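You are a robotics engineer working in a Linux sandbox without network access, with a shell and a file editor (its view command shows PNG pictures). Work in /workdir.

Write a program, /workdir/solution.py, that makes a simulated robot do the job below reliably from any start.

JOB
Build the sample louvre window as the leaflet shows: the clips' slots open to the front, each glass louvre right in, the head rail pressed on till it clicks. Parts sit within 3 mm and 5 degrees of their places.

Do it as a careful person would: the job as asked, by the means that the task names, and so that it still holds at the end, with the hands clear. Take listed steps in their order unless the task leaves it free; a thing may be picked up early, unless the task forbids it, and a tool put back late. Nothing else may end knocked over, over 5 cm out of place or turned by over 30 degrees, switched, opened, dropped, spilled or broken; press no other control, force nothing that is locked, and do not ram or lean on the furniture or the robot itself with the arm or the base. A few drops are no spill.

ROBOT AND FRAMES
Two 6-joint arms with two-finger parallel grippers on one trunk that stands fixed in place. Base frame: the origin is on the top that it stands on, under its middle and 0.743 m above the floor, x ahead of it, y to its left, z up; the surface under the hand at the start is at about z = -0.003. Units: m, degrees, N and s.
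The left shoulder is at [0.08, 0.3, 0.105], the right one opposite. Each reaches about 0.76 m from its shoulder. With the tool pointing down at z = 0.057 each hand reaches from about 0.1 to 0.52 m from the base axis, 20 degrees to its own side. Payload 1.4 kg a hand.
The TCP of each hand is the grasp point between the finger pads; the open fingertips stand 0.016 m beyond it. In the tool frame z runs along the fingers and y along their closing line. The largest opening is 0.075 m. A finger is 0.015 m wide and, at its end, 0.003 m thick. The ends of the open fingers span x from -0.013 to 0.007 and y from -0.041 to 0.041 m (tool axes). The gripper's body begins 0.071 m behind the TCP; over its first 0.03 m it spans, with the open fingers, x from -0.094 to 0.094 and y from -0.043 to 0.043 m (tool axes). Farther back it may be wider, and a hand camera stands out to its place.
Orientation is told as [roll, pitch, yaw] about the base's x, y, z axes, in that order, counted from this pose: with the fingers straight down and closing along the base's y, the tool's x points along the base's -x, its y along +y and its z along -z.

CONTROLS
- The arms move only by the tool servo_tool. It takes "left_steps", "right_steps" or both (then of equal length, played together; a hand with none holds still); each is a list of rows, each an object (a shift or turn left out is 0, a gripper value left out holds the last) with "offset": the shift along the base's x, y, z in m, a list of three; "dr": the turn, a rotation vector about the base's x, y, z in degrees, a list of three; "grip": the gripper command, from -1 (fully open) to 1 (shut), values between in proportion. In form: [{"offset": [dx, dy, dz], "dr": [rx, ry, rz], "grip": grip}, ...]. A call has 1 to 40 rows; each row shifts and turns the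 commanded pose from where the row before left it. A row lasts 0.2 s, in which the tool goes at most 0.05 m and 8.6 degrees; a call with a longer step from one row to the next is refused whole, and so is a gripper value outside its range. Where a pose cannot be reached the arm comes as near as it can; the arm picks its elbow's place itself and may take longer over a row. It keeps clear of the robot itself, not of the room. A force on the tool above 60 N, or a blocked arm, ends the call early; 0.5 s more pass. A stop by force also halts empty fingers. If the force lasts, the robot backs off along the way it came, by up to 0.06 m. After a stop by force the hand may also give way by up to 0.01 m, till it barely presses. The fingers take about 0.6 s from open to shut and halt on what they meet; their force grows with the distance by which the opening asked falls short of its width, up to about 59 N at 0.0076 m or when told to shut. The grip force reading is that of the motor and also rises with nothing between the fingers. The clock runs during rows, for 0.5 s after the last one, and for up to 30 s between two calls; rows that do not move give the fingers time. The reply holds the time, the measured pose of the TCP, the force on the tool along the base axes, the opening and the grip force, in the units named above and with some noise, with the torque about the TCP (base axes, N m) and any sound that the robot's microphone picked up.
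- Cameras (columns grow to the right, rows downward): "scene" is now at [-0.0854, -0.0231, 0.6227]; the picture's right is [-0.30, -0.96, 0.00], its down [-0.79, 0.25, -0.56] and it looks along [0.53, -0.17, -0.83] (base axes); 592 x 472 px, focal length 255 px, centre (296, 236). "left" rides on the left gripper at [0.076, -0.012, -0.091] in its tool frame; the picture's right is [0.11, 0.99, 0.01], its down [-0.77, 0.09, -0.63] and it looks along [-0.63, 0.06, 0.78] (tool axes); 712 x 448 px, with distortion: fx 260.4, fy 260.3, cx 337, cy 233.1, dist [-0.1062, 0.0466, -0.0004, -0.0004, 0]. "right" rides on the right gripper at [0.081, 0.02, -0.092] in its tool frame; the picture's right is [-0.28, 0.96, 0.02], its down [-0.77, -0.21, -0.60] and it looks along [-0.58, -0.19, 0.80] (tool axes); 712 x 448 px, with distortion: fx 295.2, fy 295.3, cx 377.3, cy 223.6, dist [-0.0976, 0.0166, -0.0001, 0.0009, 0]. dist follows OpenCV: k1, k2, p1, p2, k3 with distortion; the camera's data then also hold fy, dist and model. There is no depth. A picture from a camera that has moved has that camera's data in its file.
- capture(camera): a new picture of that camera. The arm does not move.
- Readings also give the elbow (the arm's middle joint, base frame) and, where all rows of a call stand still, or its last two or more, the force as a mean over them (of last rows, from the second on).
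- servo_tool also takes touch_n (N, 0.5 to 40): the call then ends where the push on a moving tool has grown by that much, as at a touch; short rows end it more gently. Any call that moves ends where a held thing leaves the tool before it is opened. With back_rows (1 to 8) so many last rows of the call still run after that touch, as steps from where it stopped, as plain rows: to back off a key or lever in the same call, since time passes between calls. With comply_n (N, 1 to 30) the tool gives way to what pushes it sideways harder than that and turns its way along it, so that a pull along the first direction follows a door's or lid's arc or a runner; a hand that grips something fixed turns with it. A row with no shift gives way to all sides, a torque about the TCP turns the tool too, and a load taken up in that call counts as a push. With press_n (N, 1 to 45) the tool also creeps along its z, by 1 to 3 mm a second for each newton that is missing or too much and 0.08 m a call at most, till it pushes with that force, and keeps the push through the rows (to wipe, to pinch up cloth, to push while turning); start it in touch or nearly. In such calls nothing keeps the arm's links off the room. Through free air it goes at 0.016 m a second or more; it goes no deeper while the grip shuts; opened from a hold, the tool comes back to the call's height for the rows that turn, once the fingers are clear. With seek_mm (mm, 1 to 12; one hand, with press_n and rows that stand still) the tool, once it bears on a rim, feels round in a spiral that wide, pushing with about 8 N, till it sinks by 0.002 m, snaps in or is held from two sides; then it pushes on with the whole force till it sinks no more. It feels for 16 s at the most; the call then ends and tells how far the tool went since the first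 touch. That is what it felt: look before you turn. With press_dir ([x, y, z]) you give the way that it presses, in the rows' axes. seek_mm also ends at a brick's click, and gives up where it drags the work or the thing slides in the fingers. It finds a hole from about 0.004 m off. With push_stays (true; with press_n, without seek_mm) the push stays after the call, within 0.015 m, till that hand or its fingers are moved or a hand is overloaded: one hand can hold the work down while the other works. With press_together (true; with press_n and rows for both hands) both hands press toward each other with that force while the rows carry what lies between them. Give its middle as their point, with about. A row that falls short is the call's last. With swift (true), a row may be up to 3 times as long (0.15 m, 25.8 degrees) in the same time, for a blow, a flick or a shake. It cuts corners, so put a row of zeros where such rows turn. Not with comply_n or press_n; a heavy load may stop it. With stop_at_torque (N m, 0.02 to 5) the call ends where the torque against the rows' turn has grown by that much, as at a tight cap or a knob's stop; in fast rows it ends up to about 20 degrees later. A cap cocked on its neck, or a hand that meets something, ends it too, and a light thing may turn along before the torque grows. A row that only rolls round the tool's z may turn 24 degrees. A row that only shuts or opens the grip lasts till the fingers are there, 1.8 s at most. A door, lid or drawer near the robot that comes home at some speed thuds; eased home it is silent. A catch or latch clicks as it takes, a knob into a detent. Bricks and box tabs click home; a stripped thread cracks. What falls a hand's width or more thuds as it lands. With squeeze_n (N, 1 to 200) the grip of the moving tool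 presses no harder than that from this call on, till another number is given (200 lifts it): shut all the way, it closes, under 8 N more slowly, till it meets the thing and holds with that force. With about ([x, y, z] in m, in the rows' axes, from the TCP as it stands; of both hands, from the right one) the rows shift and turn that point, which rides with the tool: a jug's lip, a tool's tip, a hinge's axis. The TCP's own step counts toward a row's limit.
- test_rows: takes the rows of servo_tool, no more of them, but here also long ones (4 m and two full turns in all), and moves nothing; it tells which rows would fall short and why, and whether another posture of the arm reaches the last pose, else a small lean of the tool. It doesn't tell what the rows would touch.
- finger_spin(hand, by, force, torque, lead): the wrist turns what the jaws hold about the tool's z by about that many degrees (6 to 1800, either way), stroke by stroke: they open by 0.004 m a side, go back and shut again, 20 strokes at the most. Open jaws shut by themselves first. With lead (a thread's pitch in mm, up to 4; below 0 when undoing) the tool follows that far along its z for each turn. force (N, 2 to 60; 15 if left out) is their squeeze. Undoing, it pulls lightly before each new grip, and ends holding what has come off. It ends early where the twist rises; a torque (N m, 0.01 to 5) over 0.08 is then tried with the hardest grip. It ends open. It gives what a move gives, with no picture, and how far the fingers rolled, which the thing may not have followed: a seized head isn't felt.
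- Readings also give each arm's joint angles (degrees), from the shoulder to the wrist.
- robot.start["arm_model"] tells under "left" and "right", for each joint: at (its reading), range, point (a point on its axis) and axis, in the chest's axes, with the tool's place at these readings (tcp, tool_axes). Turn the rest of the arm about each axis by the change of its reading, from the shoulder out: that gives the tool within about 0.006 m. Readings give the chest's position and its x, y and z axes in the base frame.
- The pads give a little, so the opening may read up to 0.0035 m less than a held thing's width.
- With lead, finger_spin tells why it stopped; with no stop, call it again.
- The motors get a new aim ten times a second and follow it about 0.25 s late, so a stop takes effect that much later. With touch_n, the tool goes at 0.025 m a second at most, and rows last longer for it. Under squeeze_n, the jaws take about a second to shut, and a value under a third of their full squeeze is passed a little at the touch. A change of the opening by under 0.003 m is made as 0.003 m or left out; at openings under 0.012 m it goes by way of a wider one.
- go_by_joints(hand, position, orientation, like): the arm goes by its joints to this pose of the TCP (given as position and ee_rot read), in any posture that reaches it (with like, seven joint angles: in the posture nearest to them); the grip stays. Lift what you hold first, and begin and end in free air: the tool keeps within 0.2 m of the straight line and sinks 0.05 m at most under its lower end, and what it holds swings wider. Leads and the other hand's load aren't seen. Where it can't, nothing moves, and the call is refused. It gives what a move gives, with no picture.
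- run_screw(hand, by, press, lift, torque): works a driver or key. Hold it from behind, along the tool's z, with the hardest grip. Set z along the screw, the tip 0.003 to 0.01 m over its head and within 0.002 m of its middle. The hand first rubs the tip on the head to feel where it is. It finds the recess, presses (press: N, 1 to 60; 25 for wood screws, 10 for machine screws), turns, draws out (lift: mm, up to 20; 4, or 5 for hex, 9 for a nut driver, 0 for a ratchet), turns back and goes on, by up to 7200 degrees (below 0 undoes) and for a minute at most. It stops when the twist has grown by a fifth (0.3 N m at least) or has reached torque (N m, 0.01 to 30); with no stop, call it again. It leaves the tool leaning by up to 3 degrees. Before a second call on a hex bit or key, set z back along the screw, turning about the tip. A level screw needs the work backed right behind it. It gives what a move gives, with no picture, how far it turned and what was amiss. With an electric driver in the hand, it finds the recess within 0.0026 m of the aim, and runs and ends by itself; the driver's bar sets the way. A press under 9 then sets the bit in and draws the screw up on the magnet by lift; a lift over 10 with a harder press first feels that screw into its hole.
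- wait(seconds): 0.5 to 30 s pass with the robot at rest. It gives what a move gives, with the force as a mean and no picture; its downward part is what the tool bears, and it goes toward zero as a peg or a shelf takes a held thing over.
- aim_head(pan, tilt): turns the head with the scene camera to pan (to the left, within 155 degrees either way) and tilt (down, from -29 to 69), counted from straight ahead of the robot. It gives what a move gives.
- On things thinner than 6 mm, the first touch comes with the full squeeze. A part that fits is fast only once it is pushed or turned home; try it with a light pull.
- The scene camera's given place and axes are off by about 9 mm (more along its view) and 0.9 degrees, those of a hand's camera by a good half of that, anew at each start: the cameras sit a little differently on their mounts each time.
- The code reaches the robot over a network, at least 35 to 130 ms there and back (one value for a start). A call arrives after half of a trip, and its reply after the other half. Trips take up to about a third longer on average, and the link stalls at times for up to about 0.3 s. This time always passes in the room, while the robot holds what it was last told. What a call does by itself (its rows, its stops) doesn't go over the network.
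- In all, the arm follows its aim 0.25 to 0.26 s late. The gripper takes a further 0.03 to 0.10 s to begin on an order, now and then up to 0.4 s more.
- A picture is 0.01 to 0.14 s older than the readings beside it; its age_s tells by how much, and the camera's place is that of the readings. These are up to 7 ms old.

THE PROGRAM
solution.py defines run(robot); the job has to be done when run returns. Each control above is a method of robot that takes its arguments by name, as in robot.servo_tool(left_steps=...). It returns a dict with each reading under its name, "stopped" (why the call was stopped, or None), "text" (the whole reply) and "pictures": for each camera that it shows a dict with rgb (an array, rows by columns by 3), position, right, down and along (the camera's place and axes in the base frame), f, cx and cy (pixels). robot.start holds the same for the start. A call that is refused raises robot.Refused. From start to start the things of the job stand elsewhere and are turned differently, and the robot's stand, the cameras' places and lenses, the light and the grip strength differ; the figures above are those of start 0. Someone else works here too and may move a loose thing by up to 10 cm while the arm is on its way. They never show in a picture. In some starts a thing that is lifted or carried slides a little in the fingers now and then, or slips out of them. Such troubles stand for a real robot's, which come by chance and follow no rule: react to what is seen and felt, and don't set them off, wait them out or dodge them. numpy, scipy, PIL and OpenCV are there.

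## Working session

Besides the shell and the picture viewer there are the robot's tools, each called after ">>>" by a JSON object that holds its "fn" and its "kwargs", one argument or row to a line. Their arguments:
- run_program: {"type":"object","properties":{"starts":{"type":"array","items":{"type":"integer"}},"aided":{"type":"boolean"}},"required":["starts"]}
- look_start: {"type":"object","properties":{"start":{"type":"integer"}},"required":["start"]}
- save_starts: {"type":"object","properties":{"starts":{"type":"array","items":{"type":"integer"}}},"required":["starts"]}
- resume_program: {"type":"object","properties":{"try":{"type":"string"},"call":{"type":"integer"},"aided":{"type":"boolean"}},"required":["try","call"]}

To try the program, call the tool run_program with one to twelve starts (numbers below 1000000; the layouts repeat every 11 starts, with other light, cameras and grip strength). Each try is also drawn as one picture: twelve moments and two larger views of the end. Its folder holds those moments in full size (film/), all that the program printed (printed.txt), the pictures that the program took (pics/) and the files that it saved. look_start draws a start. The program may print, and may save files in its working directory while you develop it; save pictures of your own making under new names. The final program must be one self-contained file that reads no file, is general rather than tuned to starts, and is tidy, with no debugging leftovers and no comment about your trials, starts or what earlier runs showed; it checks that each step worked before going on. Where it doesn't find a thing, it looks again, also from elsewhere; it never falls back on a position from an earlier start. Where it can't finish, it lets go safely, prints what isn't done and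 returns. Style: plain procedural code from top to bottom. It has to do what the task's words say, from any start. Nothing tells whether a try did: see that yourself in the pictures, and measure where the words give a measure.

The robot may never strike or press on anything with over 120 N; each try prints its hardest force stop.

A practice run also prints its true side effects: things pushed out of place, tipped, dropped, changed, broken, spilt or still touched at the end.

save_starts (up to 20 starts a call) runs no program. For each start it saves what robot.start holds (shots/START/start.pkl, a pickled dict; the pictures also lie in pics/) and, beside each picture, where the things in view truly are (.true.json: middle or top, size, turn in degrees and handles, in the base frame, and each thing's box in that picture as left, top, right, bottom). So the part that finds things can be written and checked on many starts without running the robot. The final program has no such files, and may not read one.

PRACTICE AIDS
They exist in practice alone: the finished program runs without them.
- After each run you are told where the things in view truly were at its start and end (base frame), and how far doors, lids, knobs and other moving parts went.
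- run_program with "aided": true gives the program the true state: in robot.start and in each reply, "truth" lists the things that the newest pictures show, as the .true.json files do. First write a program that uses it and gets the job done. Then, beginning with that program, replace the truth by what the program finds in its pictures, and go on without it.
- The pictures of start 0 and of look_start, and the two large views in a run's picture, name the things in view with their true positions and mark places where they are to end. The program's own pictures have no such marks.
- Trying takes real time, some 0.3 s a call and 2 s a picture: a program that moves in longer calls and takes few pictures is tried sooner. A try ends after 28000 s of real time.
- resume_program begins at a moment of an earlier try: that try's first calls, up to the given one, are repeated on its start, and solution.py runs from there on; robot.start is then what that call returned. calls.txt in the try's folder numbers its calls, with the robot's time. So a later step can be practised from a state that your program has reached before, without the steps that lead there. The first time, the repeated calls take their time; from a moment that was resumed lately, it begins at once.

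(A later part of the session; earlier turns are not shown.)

View /workdir/dev/a.png

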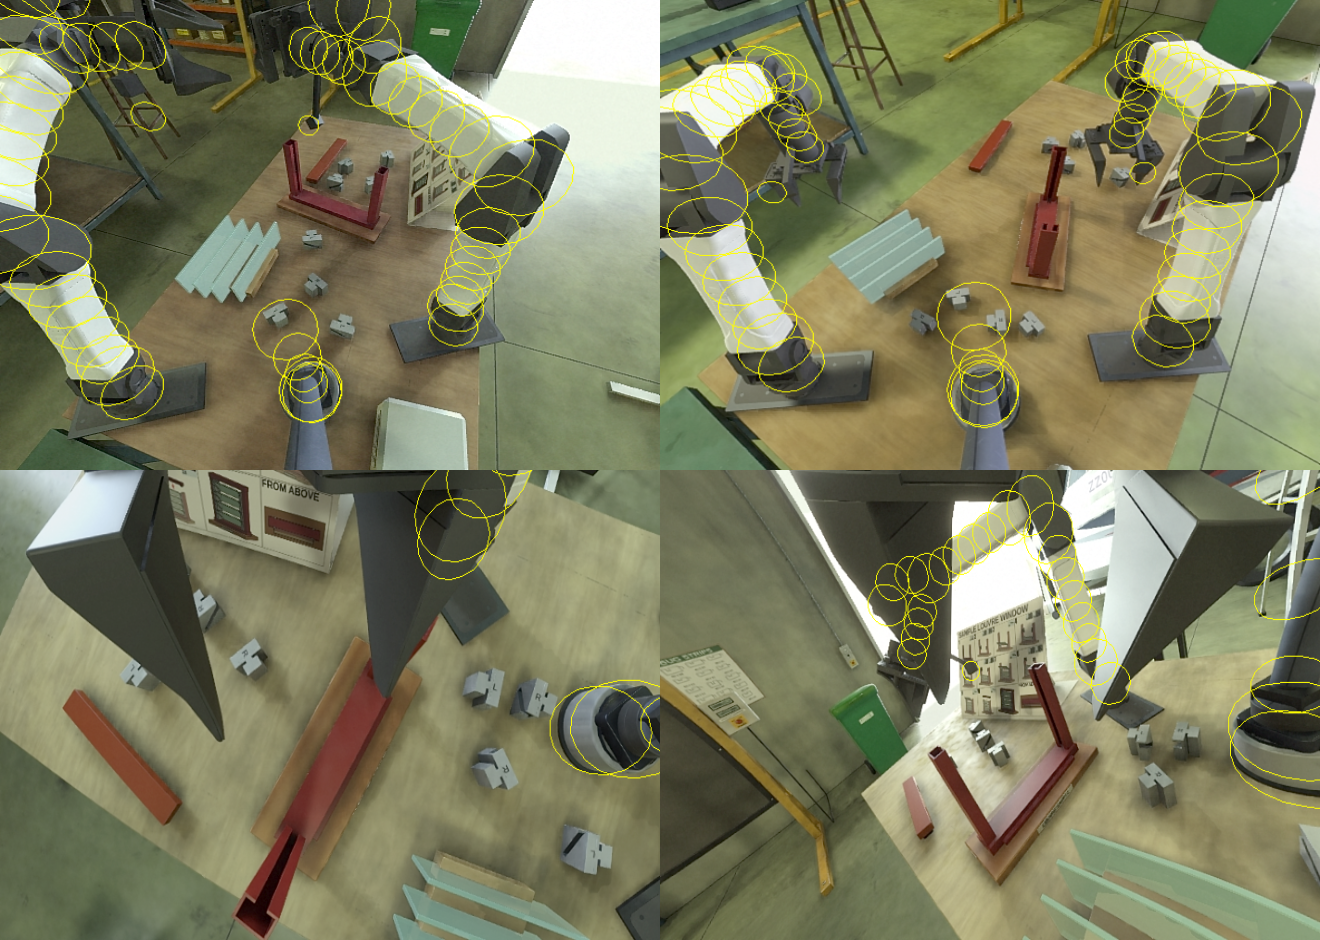

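```bash
cd /workdir; ls; ls dev; wc -l dev/*.py
```

```text
dev
log.pkl
out.txt
pics
runs
shots
solution.py
start0
a.png
b.png
base0.py
c.png
k1.py
k2.py
k3.py
lay.py
m1.pkl
m1.py
m2.py
m3.py
m4.py
m5.py
mont.py
t1.py
vis0.py
   89 dev/base0.py
   21 dev/k1.py
   17 dev/k2.py
   29 dev/k3.py
   23 dev/lay.py
   23 dev/m1.py
   21 dev/m2.py
    8 dev/m3.py
   18 dev/m4.py
   18 dev/m5.py
   14 dev/mont.py
   19 dev/t1.py
  160 dev/vis0.py
  460 total
```

```bash
cd /workdir; cat dev/base0.py; cat dev/vis0.py
```

```text
import numpy as np, cv2, pickle, time
from scipy.spatial.transform import Rotation as Rot
np.set_printoptions(precision=4,suppress=True,linewidth=160)
R0=np.diag([-1.,1.,-1.])
def rv(v): return cv2.Rodrigues(np.radians(np.array(v,float)))[0]
def Rz(a): return rv([0,0,a])
def Ry(a): return rv([0,a,0])
def Rx(a): return rv([a,0,0])
def logR(R): return np.degrees(Rot.from_matrix(R).as_rotvec())
def pose(r,h): return np.array(r[h+'_position']), Rot.from_euler('xyz',r[h+'_ee_rot'],degrees=True).as_matrix()@R0
def base(h): return np.array([.06,.3 if h=='left' else -.3,.105])
def joints(r,h):
    q=np.array(r[h+'_joint angles'])[[0,1,3,4,5,6]]
    return q if h=='right' else q*[-1,1,1,1,-1,-1]+[0,0,0,0,180,0]
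LO=np.array([-148,-88,2,-88,2,-118.]);HI=np.array([148,118,175,88,178,118.])
def fk(h,q):
    R=Rz(q[0]);p=base(h)+R@[.02,0,0]
    R=R@Ry(q[1]);p=p+R@[0,0,.264]
    R=R@Ry(q[2]-90);p=p+R@[.245,0,.06]
    R=R@Ry(q[3]-90);p=p+R@[0,0,-.074]
    R=R@Rx(90-q[4])@Rz(-q[5])@R0
    return p+R@[.044,0,.1663],R
def ik(h,p,R):
    w=np.array(p)-R@[.044,0,.1663]-base(h)
    q1=np.degrees(np.arctan2(w[1],w[0]))
    M=Rz(-q1)@R@R0
    pitch=np.arctan2(M[0,2],M[2,2]);q5=90+np.degrees(np.arcsin(M[1,2]));q6=-np.degrees(np.arctan2(M[1,0],M[1,1]))
    x=np.hypot(w[0],w[1])-.02+.074*np.sin(pitch);z=w[2]+.074*np.cos(pitch)
    a,b=.264,np.hypot(.245,.06);d=np.hypot(x,z)
    if d>a+b-1e-4 or d<.05:return None
    q2=np.degrees(np.arctan2(x,z)-np.arccos((a*a+d*d-b*b)/(2*a*d)))
    q3=180-np.degrees(np.arccos((a*a+b*b-d*d)/(2*a*b))-np.arctan2(.06,.245))
    return np.array([q1,q2,q3,np.degrees(pitch)+180-q2-q3,q5,q6])
def margin(q): return -99 if q is None else min((q-LO).min(),(HI-q).min())
S={}
def init(robot):
    S['robot']=robot;S['r']=robot.start;S['cmd']={h:pose(robot.start,h) for h in('left','right')};S['log']=[];S['moves']=[]
    S['cam']={}
    for h in('left','right'):
        p,R=pose(robot.start,h);c=robot.start['pictures'][h]
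        S['cam'][h]=(R.T@(c['position']-p),R.T@np.array([c['right'],c['down'],c['along']]).T)
def send(h,poses,grip=None,hold=0,**kw):
    p0,Q0=S['cmd'][h];rows=[]
    for p,R in poses:
        q=ik(h,p,R)
        assert margin(q)>0.5,(p,q)
        rows.append({'offset':list(p-p0),'dr':list(logR(R@Q0.T))});p0,Q0=p,R
    rows+=[{'offset':[0,0,0]} for i in range(hold)]
    if grip is not None: rows[0]['grip']=grip
    for i in range(0,len(rows),40):
        r=S['robot'].servo_tool(**{h+'_steps':rows[i:i+40]},**kw)
    S['cmd'][h]=(p,R);S['r']=r
    a,Q=pose(r,h)
    S['moves'].append((h,p,R,{k:v for k,v in r.items() if k not in('truth','pictures')}))
    print(h[0],np.round(p,3),'err',np.round((a-p)*1e3,1),np.round(logR(Q@R.T),1),'dq',np.round(joints(r,h)-q,1),'F',r[h+'_force'],r['stopped'] or '',[(k,r[k]) for k in r if 'reach' in k or 'sound' in k] or '')
    if r['stopped']:S['cmd'][h]=(a,Q)
    return r
def line(h,p,R,step=.03,rot=7,**kw):
    p0,Q0=S['cmd'][h];d=np.array(p)-p0;w=logR(R@Q0.T)
    n=max(1,int(np.ceil(max(np.linalg.norm(d)/step,np.linalg.norm(w)/rot))))
    return send(h,[(p0+d*i/n,rv(w*i/n)@Q0) for i in range(1,n+1)],**kw)
def jmove(h,p,R,**kw):
    q0=ik(h,*S['cmd'][h]);q=ik(h,p,R)
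    assert margin(q)>.5,(p,q)
    d=np.abs(q-q0);dd=q-q0
    n=int(max(d[:3].max()/2.5,(d[0]+abs(dd[1:4].sum())+d[4]+d[5])/8))+1
    return send(h,[fk(h,q0+(q-q0)*i/n) for i in range(1,n+1)],**kw)
def snap(c):
    r=S['robot'].capture(camera=c);r['read']={k:v for k,v in S['r'].items() if k not in('truth','pictures')};S['log'].append(r);return r
def look_pose(h,target,dist,R):
    cp,cR=S['cam'][h]
    return np.array(target)-R@cR[:,2]*dist-R@cp,R
def save(): pickle.dump((S['log'],S['moves']),open('log.pkl','wb'))
class Dry:
    def __init__(s,n): s.start=pickle.load(open(f'shots/{n}/start.pkl','rb'))
    def servo_tool(s,**k): return s.start
    def capture(s,**k): return {}
    def aim_head(s,**k): return s.start
    def wait(s,**k): return s.start
def view(h,cam,target,up=12):
    """camera at cam, target seen 'up' degrees away from the fingers"""
    cp,cR=S['cam'][h];z=np.array(target,float)-cam;z/=np.linalg.norm(z)
    x=np.cross(z,[0.01,0.02,1]);x/=np.linalg.norm(x);best=None
    for a in range(0,360,10):
        R=np.array([x,np.cross(z,x),z]).T@Rz(a)@Rx(-up)@cR.T;p=np.array(cam)-R@cp
        q=ik(h,p,R);m=margin(q)
        sc=min(m,8)+p[2]*100 if m>2 else m-100
        if best is None or sc>best[0]:best=(sc,p,R)
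    return best[1:]
import numpy as np, cv2, json, pickle, glob, itertools
from scipy.optimize import least_squares
np.set_printoptions(precision=3,suppress=True,linewidth=170)
def rv(v): return cv2.Rodrigues(np.radians(np.array(v,float)))[0]
def logR(R): return np.degrees(cv2.Rodrigues(np.ascontiguousarray(R[:3,:3]))[0].ravel())
def T(p=(0,0,0),r=(0,0,0)):
    M=np.eye(4);M[:3,3]=p;M[:3,:3]=r if np.ndim(r)==2 else rv(r);return M
inv=np.linalg.inv
def app(M,P): return np.asarray(P)@M[:3,:3].T+M[:3,3]
def campose(c):
    R=np.array([c['right'],c['down'],c['along']]).T;u,_,v=np.linalg.svd(R);return T(c['position'],u@v)
def proj(c,X):
    z=np.maximum(X[:,2:],1e-3);u=X[:,:2]/z;r=(u*u).sum(1,keepdims=True);k=c.get('dist',np.zeros(5));r=np.minimum(r,4)
    x,y=u[:,:1],u[:,1:]
    u=u*(1+k[0]*r+k[1]*r*r)+np.c_[2*k[2]*x*y+k[3]*(r+2*x*x),k[2]*(r+2*y*y)+2*k[3]*x*y]
    return u*[c['f'],c.get('fy',c['f'])]+[c['cx'],c['cy']]
def load(f):
    c=json.load(open(f[:-4]+'.json'));c['rgb']=cv2.imread(f)[:,:,::-1].copy();c['T']=campose(c);c['name']=f;return c
def truth(s):
    D={}
    for f in glob.glob(f'shots/{s}/pics/*.true.json'):
        for t in json.load(open(f))['things']: D[(t['name'],tuple(t['centre']))]=t
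    return list(D.values())
def box_edges(b):
    b=np.reshape(b,(3,2));E=[]
    for a in range(3):
        for i,j in itertools.product((0,1),(0,1)):
            p=np.zeros((2,3));p[:,a]=b[a];p[:,(a+1)%3]=b[(a+1)%3,i];p[:,(a+2)%3]=b[(a+2)%3,j];E.append(p)
    return E
def inside(B,P):
    B=np.reshape(B,(-1,3,2));return ((P[:,None]>B[:,:,0])&(P[:,None]<B[:,:,1])).all(2).any(1)
def hidden(B,P,eye,eps=.15):
    B=np.reshape(B,(-1,3,2));d=eye-P;d=np.where(abs(d)<1e-9,1e-9,d)
    a=(B[:,:,0]+eps-P[:,None])/d[:,None];b=(B[:,:,1]-eps-P[:,None])/d[:,None]
    return (np.maximum(np.minimum(a,b).max(2),0)<np.minimum(np.maximum(a,b).min(2),1)).any(1)
def segs(B,X): return np.array([e for b in B for e in box_edges(b)]+list(X),float)
def samples(B,X,step=2.):
    E=segs(B,X);I=[];U=[]
    for k,e in enumerate(E):
        n=max(1,int(np.linalg.norm(e[1]-e[0])/step));u=(np.arange(n)+.5)/n;P=e[0]+u[:,None]*(e[1]-e[0])
        if k<12*len(B):
            a=k%12//4;cnt=sum(inside(B,P+.2*(i*np.eye(3)[(a+1)%3]+j*np.eye(3)[(a+2)%3])).astype(int) for i in(-1,1) for j in(-1,1))
            u=u[cnt%2==1]
        I+=[k]*len(u);U+=list(u)
    return np.array(I),np.array(U)
def pts(E,I,U): return E[I,0]+U[:,None]*(E[I,1]-E[I,0])
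def search(c,uv,n,L):
    if 'g' not in c: c['g']=cv2.GaussianBlur(np.sqrt(c['rgb'].astype('f4')+8),(0,0),.6)
    s=np.arange(-L-1,L+1.01,.5);t=n[:,::-1]*[1,-1];pr=0
    for o in(-1.2,0,1.2):
        m=(uv[:,None]+s[:,None]*n[:,None]+o*t[:,None]).astype('f4');pr=pr+cv2.remap(c['g'],m,None,cv2.INTER_CUBIC,borderMode=cv2.BORDER_REPLICATE)/3
    g=np.linalg.norm(pr[:,2:]-pr[:,:-2],axis=2);s=s[2:-2];a,b,d=g[:,:-2],g[:,1:-1],g[:,2:]
    sc=np.where((b>=a)&(b>d),np.minimum(b,.8)*np.exp(-.5*(s/L*1.3)**2),0);k=sc.argmax(1);i=np.arange(len(k))
    a,b,d=a[i,k],b[i,k],d[i,k]
    return s[k]+.25*(a-d)/np.minimum(a-2*b+d,-1e-6),np.where(sc[i,k]>0,b,0)
D=dict(bh=14,sl=125,sw=22,st=30,nl=100,nw=30,nt=22,nb=14,ji=100,jo=123,jw=15,wall=3,lip=3,gap=6,H=202,bl=145,bw=55,
       cx0=-17,cx1=-3,cx2=2,cx3=17,fw=10.5,nk=5,cw=22,ch=40,rl=125,rw=18,rb=10.5,rt=25.5,p0=104,p1=119,pw=10.5,ll=97.75,lh=35,lt=3)
def frame(d):
    g=type('o',(),d)
    B=[[-g.bl,g.bl,-g.bw,g.bw,0,g.bh],[-g.sl,g.sl,-g.sw,g.sw,g.bh,g.st],[-g.nl,g.nl,-g.nw,-g.sw,g.nb,g.nt]]
    for s in(1,-1):
        x=lambda a,b:sorted([s*a,s*b])
        B+=[x(g.jo-g.wall,g.jo)+[-g.jw+g.wall,g.jw-g.wall,g.st,g.H],x(g.ji,g.jo)+[-g.jw,g.wall-g.jw,g.st,g.H],x(g.ji,g.jo)+[g.jw-g.wall,g.jw,g.st,g.H],x(g.ji,g.ji+g.lip)+[g.gap,g.jw-g.wall,g.st,g.H],x(g.ji,g.ji+g.lip)+[g.wall-g.jw,-g.gap,g.st,g.H]]
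    return B,[]
def clip(d,hand=1):
    g=type('o',(),d)
    return [[g.cx0,g.cx1,-g.fw,g.fw,0,g.ch],[g.cx1,g.cx2,-g.nk,g.nk,0,g.ch],[g.cx2,g.cx3,-g.cw,g.cw,0,g.ch]],[]
def rclip(d): return clip(d,-1)
def rail(d):
    g=type('o',(),d)
    return [[-g.rl,g.rl,-g.rw,g.rw,g.rb,g.rt],[g.p0,g.p1,-g.pw,g.pw,0,g.rb],[-g.p1,-g.p0,-g.pw,g.pw,0,g.rb]],[]
def louvre(d):
    g=type('o',(),d)
    return [[-g.ll,g.ll,-g.lt,g.lt,8,8+2*g.lh]],[]
def things(tr):
    f=[t for t in tr if t['name']=='louvre frame'][0];s=f['size'][0]/.29;z=np.mean([f['centre'][2]-.101*s,f['foot_top_z'][0],f['foot_top_z'][1]-.202*s]);O=[]
    for t in tr:
        m={'louvre frame':frame,'left blade clip':clip,'right blade clip':rclip,'head rail':rail,'glass louvre':louvre}.get(t['name'])
        if m: O.append([m,T(t['centre'][:2]+[z],[0,0,t['yaw']+(180 if m is rclip else 0)])])
    O.sort(key=lambda o:o[0] is not frame)
    return O,s/1000
_sc={}
def visible(c,Tc,O,s,d,k):
    m,To=O[k];B,X=m(d);key=(m,tuple(np.round(list(d.values()),1)))
    if key not in _sc:_sc[key]=samples(B,X,2 if m in(frame,rail,louvre) else 1)
    I,U=_sc[key];E=segs(B,X);P=pts(E,I,U);W=app(To,P*s);Xc=app(inv(Tc),W);uv=proj(c,Xc);h,w=c['rgb'].shape[:2]
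    ok=(Xc[:,2]>.015)&(uv>4).all(1)&(uv<[w-5,h-5]).all(1)&(np.hypot(Xc[:,0],Xc[:,1])<1.9*Xc[:,2])
    for m2,T2 in O:
        if ok.any(): ok[ok]=~hidden(m2(d)[0],app(inv(T2),W[ok])/s,app(inv(T2),Tc[:3,3])/s)
    if 'mask' in c: ok[ok]=c['mask'][uv[ok,1].astype(int),uv[ok,0].astype(int)]==0
    I,U,uv=I[ok],U[ok],uv[ok]
    if len(I):
        _,j=np.unique(np.c_[I,(uv/3).astype(int)],axis=0,return_index=True);I,U,uv=I[j],U[j],uv[j]
    t=proj(c,app(inv(Tc)@To,pts(E,I,U+1e-3)*s))-uv;t/=np.linalg.norm(t,axis=1,keepdims=True)+1e-12
    return I,U,uv,t[:,::-1]*[1,-1]
def draw(c,Tc,O,s,d,z=1,crop=None,gain=1):
    im=cv2.resize(np.clip(c['rgb'][:,:,::-1]*float(gain),0,255).astype('u1'),None,fx=z,fy=z,interpolation=cv2.INTER_CUBIC)
    for k in range(len(O)):
        for u in visible(c,Tc,O,s,d,k)[2]: cv2.circle(im,tuple(np.round((u+.5)*z-.5).astype(int).tolist()),0 if z<3 else 1,(0,255,255),-1)
    if crop: im=im[crop[1]*z:crop[3]*z,crop[0]*z:crop[2]*z]
    return im
from scipy.spatial.transform import Rotation as Rot
def edgemaps(c):
    if 'dt' in c: return c['dt']
    g=cv2.GaussianBlur(np.sqrt(c['rgb'].astype('f4')+8),(0,0),.9)
    gx=cv2.Sobel(g,-1,1,0);gy=cv2.Sobel(g,-1,0,1)
    a=.5*np.arctan2(2*(gx*gy).sum(2),(gx*gx-gy*gy).sum(2));m=np.sqrt((gx*gx+gy*gy).sum(2))/8*1000
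    e=cv2.Canny((m*np.cos(a)).astype('i2'),(m*np.sin(a)).astype('i2'),180,350,L2gradient=True)>0
    c['dt']=np.array([cv2.distanceTransform((~(e&(abs(np.sin(a-k*np.pi/12))<.28))).astype('u1'),cv2.DIST_L2,3) for k in range(12)])
    return c['dt']
def coarse(c,Tc,O,s,d,sig=(.006,2.5),seed=0):
    rng=np.random.default_rng(seed);dt=edgemaps(c);W=[];N=[]
    for k,(m,To) in enumerate(O):
        I,U,uv,n=visible(c,Tc,O,s,d,k);W.append(app(inv(Tc)@To,pts(segs(*m(d)),I,U)*s));N.append(n)
    W=np.vstack(W);N=np.vstack(N);j=rng.permutation(len(W))[:400];W=W[j];b=np.round(np.arctan2(N[j,1],N[j,0])/np.pi*12).astype(int)%12
    S0=np.repeat(sig,3);x=rng.normal(size=(3000,6))*S0
    for cap in(12,10,8,7,6,5,4,4,3,3,2,2):
        X=np.einsum('kij,nj->kni',Rot.from_rotvec(x[:,3:],degrees=True).as_matrix(),W)+x[:,None,:3]
        uv=np.clip(np.round(proj(c,X.reshape(-1,3))).astype(int),0,[dt.shape[2]-1,dt.shape[1]-1]).reshape(len(x),-1,2)
        e=np.minimum(dt[b,uv[...,1],uv[...,0]]/cap,1).mean(1);o=np.argsort(e);best=x[o[0]];el=x[o[:40]]
        x=np.vstack([el[:5],el[rng.integers(0,40,600)]+rng.multivariate_normal(np.zeros(6),np.cov(el.T)*.3,600)])
    return Tc@inv(T(best[:3],best[3:])),e.min()
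def bundle(C,O,s,d,keys,Ls,objsig=(.0004,.4)):
    O0=[o[1].copy() for o in O];d0=dict(d)
    for L in Ls:
        M=[]
        for i,c in enumerate(C):
            for k in range(len(O)):
                if k in c.get('skip',()):continue
                I,U,uv,n=visible(c,c['Tt'],O,s,d,k)
                if len(I)<3:continue
                o,g=search(c,uv,n,L);ok=g>.15;M.append((i,k,I[ok],U[ok],(uv+o[:,None]*n)[ok],n[ok],np.minimum(g[ok]/.6,1)))
        nc=6*len(C);no=3*len(O)
        def un(x):
            dd=dict(d);dd.update({k:d[k]+x[nc+no+j] for j,k in enumerate(keys)})
            return [c['Tt']@T(x[6*i:6*i+3]/1e3,x[6*i+3:6*i+6]/4) for i,c in enumerate(C)],[o[1]@T([x[nc+3*k]/1e3,x[nc+3*k+1]/1e3,0],[0,0,x[nc+3*k+2]]) for k,o in enumerate(O)],dd
        def f(x):
            Tc,To,dd=un(x);E={m:segs(*m(dd)) for m in set(o[0] for o in O)};Ti=[inv(t) for t in Tc]
            r=[((proj(C[i],app(Ti[i]@To[k],pts(E[O[k][0]],I,U)*s))-uv)*n).sum(1)*w for i,k,I,U,uv,n,w in M]
            p=[np.r_[(a[:2,3]-b[:2,3])/objsig[0],logR(inv(a)@b)[2]/objsig[1]] for a,b in zip(To,O0)]+[[(dd[k]-d0[k])*.2 for k in keys],x[:nc]*.02]
            return np.concatenate(r),np.concatenate(p)
        x=np.zeros(nc+no+len(keys));r,p=f(x);r0=np.r_[r,p];J=np.array([(np.concatenate(f(x+1e-3*e))-r0)/1e-3 for e in np.eye(len(x))]).T
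        for it in range(8):
            rr=(r0+J@x)[:len(r)];w=np.r_[1/(1+(rr/max(.3,L/5))**2),np.ones(len(p))]
            H=(J.T*w)@J;x=-np.linalg.solve(H,J.T@(w*r0))
        Tc,To,dd=un(x);d.update(dd)
        for c,t in zip(C,Tc):c['Tt']=t
        for o,t in zip(O,To):o[1]=t
    sd=np.sqrt(np.diag(inv(H)))[nc+no:]*.5
    print('med res',np.median(abs(rr)).round(3),len(rr),' '.join(f'{k}={d[k]:.2f}({e:.2f})' for k,e in zip(keys,sd)))
def toolpose(r,h): return T(r[h+'_position'],Rot.from_euler('xyz',r[h+'_ee_rot'],degrees=True).as_matrix()@np.diag([-1.,1,-1]))
def rect(c,Tc,To,s,o,u,v,nu,nv,k=12,gain=1.5,grid=5,gamma=1):
    a,b=np.meshgrid(np.arange(nu*k)/k,np.arange(nv*k)/k);P=np.array(o)+a.reshape(-1,1)*np.array(u)+b.reshape(-1,1)*np.array(v)
    m=proj(c,app(inv(Tc)@To,P*s)).reshape(nv*k,nu*k,2).astype('f4')
    im=np.clip((cv2.remap(c['rgb'][:,:,::-1],m,None,cv2.INTER_CUBIC)/255.)**gamma*255*gain,0,255).astype('u1')
    if grid: im[::grid*k,::4]=(0,200,200);im[::4,::grid*k]=(0,200,200)
    return im
def hcat(ims):
    H=max(i.shape[0] for i in ims);return np.hstack([np.pad(i,((0,H-i.shape[0]),(0,2),(0,0))) for i in ims])
D.update(bh=16,st=32,nt=24,nb=17,ji=103.1,jo=122.9,jw=14.9,wall=2.4,lip=2.4,gap=5,cx2=.4,fw=12,nk=4.5,ch=39.8,rb=10,rt=25.5,p0=107,p1=119,pw=11.5,ll=97.6)
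```

View /workdir/start0/pics/000_scene.png

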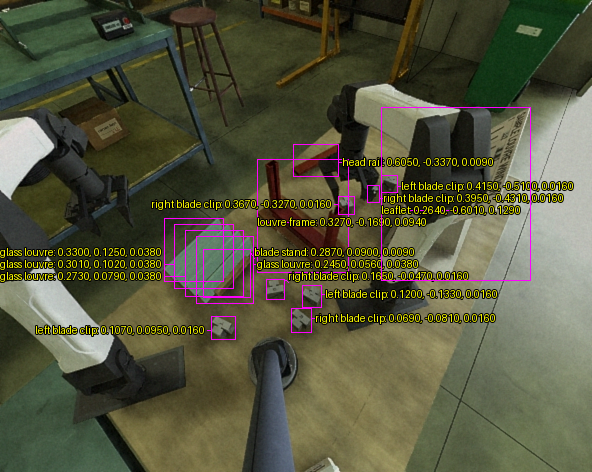

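```bash
cd /workdir; cat dev/k3.py; cat dev/lay.py; cat dev/t1.py; cat dev/mont.py; ls runs; ls runs/004_start0 runs/004_start0/pics; cat shots/0/pics/000_scene.true.json | head -c 2500
```

```text
exec(open('dev/base0.py').read())
exec(open('dev/vis0.py').read())
def links(h,q):
    A=T(base(h),[0,0,q[0]]);B=A@T([.02,0,0],[0,q[1],0]);C=B@T([0,0,.264],[0,q[2]-90,0]);E=C@T([.245,0,.06],[0,q[3]-90,0])
    return [A,B,C,E,T(*fk(h,q))]
BALLS=[[(0,0,-60,45),(20,0,0,48)],
 [(0,0,z,38) for z in(45,90,135,180,220)]+[(0,0,264,48)],
 [(10,0,55,45),(55,0,60,42)]+[(x,0,60,32) for x in(100,135,170,205)]+[(245,0,60,42)],
 [(35,0,-5,32),(70,0,-30,32),(72,0,-74,38)],
 [(-44,0,z,30) for z in(-95,-125,-155,-180)]+[(88,16,-104,19)]]
ims=[]
for f,i in(('runs/005_start3/log.pkl',7),):
    log,mv=pickle.load(open(f,'rb'));prs=[(log[i]['pictures']['scene'],log[i]['read'])]
d=pickle.load(open('shots/5/start.pkl','rb'));prs.append((d['pictures']['scene'],d))
log,mv=pickle.load(open('runs/004_start0/log.pkl','rb'));C,O,s,_=pickle.load(open('dev/m1.pkl','rb'))
prs+=[(C[10],C[10]['read']),(C[0],C[0]['read'])]
for c,r in prs:
    im=(255*(c['rgb'][:,:,::-1]/255)**.7).astype('u1');Tc=c.get('Tt',campose(c))
    def ball(P,rad):
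        X=app(inv(Tc),P)
        if X[2]<.15:return
        n=X/np.linalg.norm(X);u=np.cross(n,[0,1,0]);u/=np.linalg.norm(u);v=np.cross(n,u);a=np.linspace(0,6.3,20)[:,None]
        cv2.polylines(im,[proj(c,X+rad*(np.cos(a)*u+np.sin(a)*v)).round().astype(int)],1,(0,255,255))
    for h in('left','right'):
        for L,bs in zip(links(h,joints(r,h)),BALLS):
            for b in bs: ball(app(L,np.array(b[:3])/1e3),b[3]/1e3)
    for z,rad in((0,.055),(.04,.055),(.1,.03),(.2,.025),(.3,.025),(.4,.025)):ball(np.array([0,0,z]),rad)
    ims.append(cv2.resize(im,(660,470)))
cv2.imwrite('dev/a.png',np.vstack([np.hstack(ims[:2]),np.hstack(ims[2:])[::-1,::-1]]))
import json,pickle,cv2,numpy as np,glob
ims=[]
for s in range(20):
    T={}
    for f in glob.glob(f'shots/{s}/pics/*.true.json'):
        for t in json.load(open(f))['things']:
            T[(t['name'],tuple(t['centre']))]=t
    print('start',s)
    if s<12:
      for k in sorted(T):
        t=T[k]; print('  ',t['name'],t['centre'],t['size'],t['yaw'],t['tilt'],t['foot_top_z'],{a:b for a,b in t.items() if a not in('name','centre','size','yaw','tilt','foot_top_z','box')})
    else:
      seen=set()
      for k in sorted(T):
        t=T[k]
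        if t['name'] in seen: continue
        seen.add(t['name']); print('  ',t['name'],t['centre'],t['size'],t['yaw'],t['tilt'],t['foot_top_z'])
    d=pickle.load(open(f'shots/{s}/start.pkl','rb'))
    ims.append(d['pictures']['scene']['rgb'][:,:,::-1])
    print('  ',{c:(p['rgb'].shape,p['f']) for c,p in d['pictures'].items()})
ims=[cv2.resize(i,(592,472)) for i in ims]
cv2.imwrite('dev/a.png',np.vstack([np.hstack(ims[i*3:i*3+3]) for i in range(2)]))
cv2.imwrite('dev/b.png',np.vstack([np.hstack(ims[6+i*3:6+i*3+3]) for i in range(2)]))
def run(robot):
    import sys;sys.stdout=open('out.txt','w')
    init(robot)
    h='right'
    for (x,y,yaw,H) in ((.367,-.327,3,.07),(.395,-.431,3,.16)):
        R=Rz(yaw)@Ry(-5)@R0
        line(h,[x-.004,y,.1],R)
        line(h,[x-.004,y,.025],R)
        line(h,[x-.004,y,.025],R,grip=1);print(S['r']['right_width'],S['r']['right_gripper_force'])
        line(h,[x-.004,y,.025+H],Rz(yaw)@Ry(-5 if H<.1 else -9)@R0)
        line(h,*S['cmd'][h],grip=-1);print(S['r']['text'][-330:])
    line(h,[.3,-.36,.12],Ry(-10)@R0,grip=1)
    for z in(.03,.02,.01,0,-.01,-.02,-.03,.05):line(h,[.3,-.36,z],Ry(-10)@R0,hold=3)
    for z in(.05,.02,.01,0,-.01,-.02,-.03,.05):line(h,[.3,-.36,z],Rx(20)@Ry(-30)@R0,hold=3)
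    r=line(h,[.3,-.36,.0],Rx(20)@Ry(-30)@R0,touch_n=3);print(r['text'][-400:])
    line(h,[.3,-.36,.05],Ry(-10)@R0)
    line(h,[.3,-.36,.02],Ry(-10)@R0)
    r=line(h,[.3,-.36,.02],Ry(-10)@R0,press_n=40,press_dir=[0,0,-1],hold=20);print(r['text'][-400:])
    save()
import sys,cv2,numpy as np
# usage: mont.py out cols scale rot180 files...
out,cols,sc,rot=sys.argv[1],int(sys.argv[2]),float(sys.argv[3]),int(sys.argv[4])
ims=[]
for f in sys.argv[5:]:
    i=cv2.imread(f)
    if rot and 'scene' not in f:i=i[::-1,::-1].copy()
    i=cv2.resize(i,None,fx=sc,fy=sc,interpolation=cv2.INTER_CUBIC if sc>1 else cv2.INTER_AREA)
    cv2.putText(i,f.split('/')[-1][:-4],(3,12),0,.4,(0,255,255),1)
    ims.append(i)
H=max(i.shape[0] for i in ims);W=max(i.shape[1] for i in ims)
rows=-(-len(ims)//cols);M=np.zeros((rows*H,cols*W,3),np.uint8)
for k,i in enumerate(ims):M[k//cols*H:k//cols*H+i.shape[0],k%cols*W:k%cols*W+i.shape[1]]=i
cv2.imwrite(out,M)
002_start1
003_start0
004_start0
004_start3
004_start9
005_start3
006_start8
007_start8
008_start0
runs/004_start0:
calls.txt
film
film.png
log.pkl
pics
printed.txt
solution.py

runs/004_start0/pics:
000_left.json
000_left.png
000_right.json
000_right.png
000_scene.json
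000_scene.png
002_scene.json
002_scene.png
004_right.json
004_right.png
009_right.json
009_right.png
011_right.json
011_right.png
014_right.json
014_right.png
016_right.json
016_right.png
019_right.json
019_right.png
021_right.json
021_right.png
026_right.json
026_right.png
028_right.json
028_right.png
031_right.json
031_right.png
034_right.json
034_right.png
039_left.json
039_left.png
042_left.json
042_left.png
044_left.json
044_left.png
047_left.json
047_left.png
049_left.json
049_left.png
052_left.json
052_left.png
{"time_s": 0.0, "things": [{"name": "louvre frame", "centre": [0.327, -0.169, 0.094], "size": [0.279, 0.106, 0.194], "yaw": -153.0, "tilt": 0, "foot_top_z": [-0.003, 0.191], "box": [257, 159, 348, 272]}, {"name": "left blade clip", "centre": [0.518, -0.406, 0.016], "size": [0.033, 0.042, 0.038], "yaw": -76.0, "tilt": 0, "foot_top_z": [-0.003, 0.035]}, {"name": "right blade clip", "centre": [0.069, -0.081, 0.016], "size": [0.033, 0.042, 0.038], "yaw": 124.0, "tilt": 0, "foot_top_z": [-0.003, 0.035], "box": [291, 308, 311, 332]}, {"name": "glass louvre", "centre": [0.33, 0.125, 0.038], "size": [0.188, 0.067, 0.006], "yaw": 129.0, "tilt": 90, "foot_top_z": [0.004, 0.072], "box": [164, 218, 223, 281]}, {"name": "left blade clip", "centre": [0.12, -0.133, 0.016], "size": [0.033, 0.042, 0.038], "yaw": 130.0, "tilt": 0, "foot_top_z": [-0.003, 0.035], "box": [302, 285, 321, 307]}, {"name": "right blade clip", "centre": [0.395, -0.431, 0.016], "size": [0.033, 0.042, 0.038], "yaw": -87.0, "tilt": 0, "foot_top_z": [-0.003, 0.035], "box": [367, 185, 379, 202]}, {"name": "glass louvre", "centre": [0.301, 0.102, 0.038], "size": [0.188, 0.067, 0.006], "yaw": 129.0, "tilt": 90, "foot_top_z": [0.004, 0.072], "box": [174, 224, 233, 288]}, {"name": "left blade clip", "centre":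 [0.107, 0.095, 0.016], "size": [0.033, 0.042, 0.038], "yaw": -42.0, "tilt": 0, "foot_top_z": [-0.003, 0.035], "box": [211, 316, 235, 339]}, {"name": "right blade clip", "centre": [0.165, -0.047, 0.016], "size": [0.033, 0.042, 0.038], "yaw": -6.0, "tilt": 0, "foot_top_z": [-0.003, 0.035], "box": [266, 279, 284, 299]}, {"name": "glass louvre", "centre": [0.273, 0.079, 0.038], "size": [0.188, 0.067, 0.006], "yaw": 129.0, "tilt": 90, "foot_top_z": [0.004, 0.072], "box": [185, 230, 243, 296]}, {"name": "left blade clip", "centre": [0.415, -0.51, 0.016], "size": [0.033, 0.042, 0.038], "yaw": 135.0, "tilt": 0, "foot_top_z": [-0.003, 0.035], "box": [381, 175, 397, 192]}, {"name": "right blade clip", "centre": [0.367, -0.327, 0.016], "size": [0.033, 0.042, 0.038], "yaw": 93.0, "tilt": 0, "foot_top_z": [-0.003, 0.035], "box": [338, 196, 354, 214]}, {"name": "glass louvre", "centre": [0.245, 0.056, 0.038], "size": [0.188, 0.067, 0.006], "yaw": 129.0, "tilt": 90, "foot_top_z": [0.004, 0.072], "box": [196, 236, 253, 303]}, {"name": "head rail", "centre": [0.605, -0.337, 0.009], "size": [0.241, 0.035, 0.025], "yaw": 111.0, "tilt": 0, "foot_top_z": [-0.003, 0.021], "box": [293, 144, 338, 176]}, {"name": "blade stand"
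```

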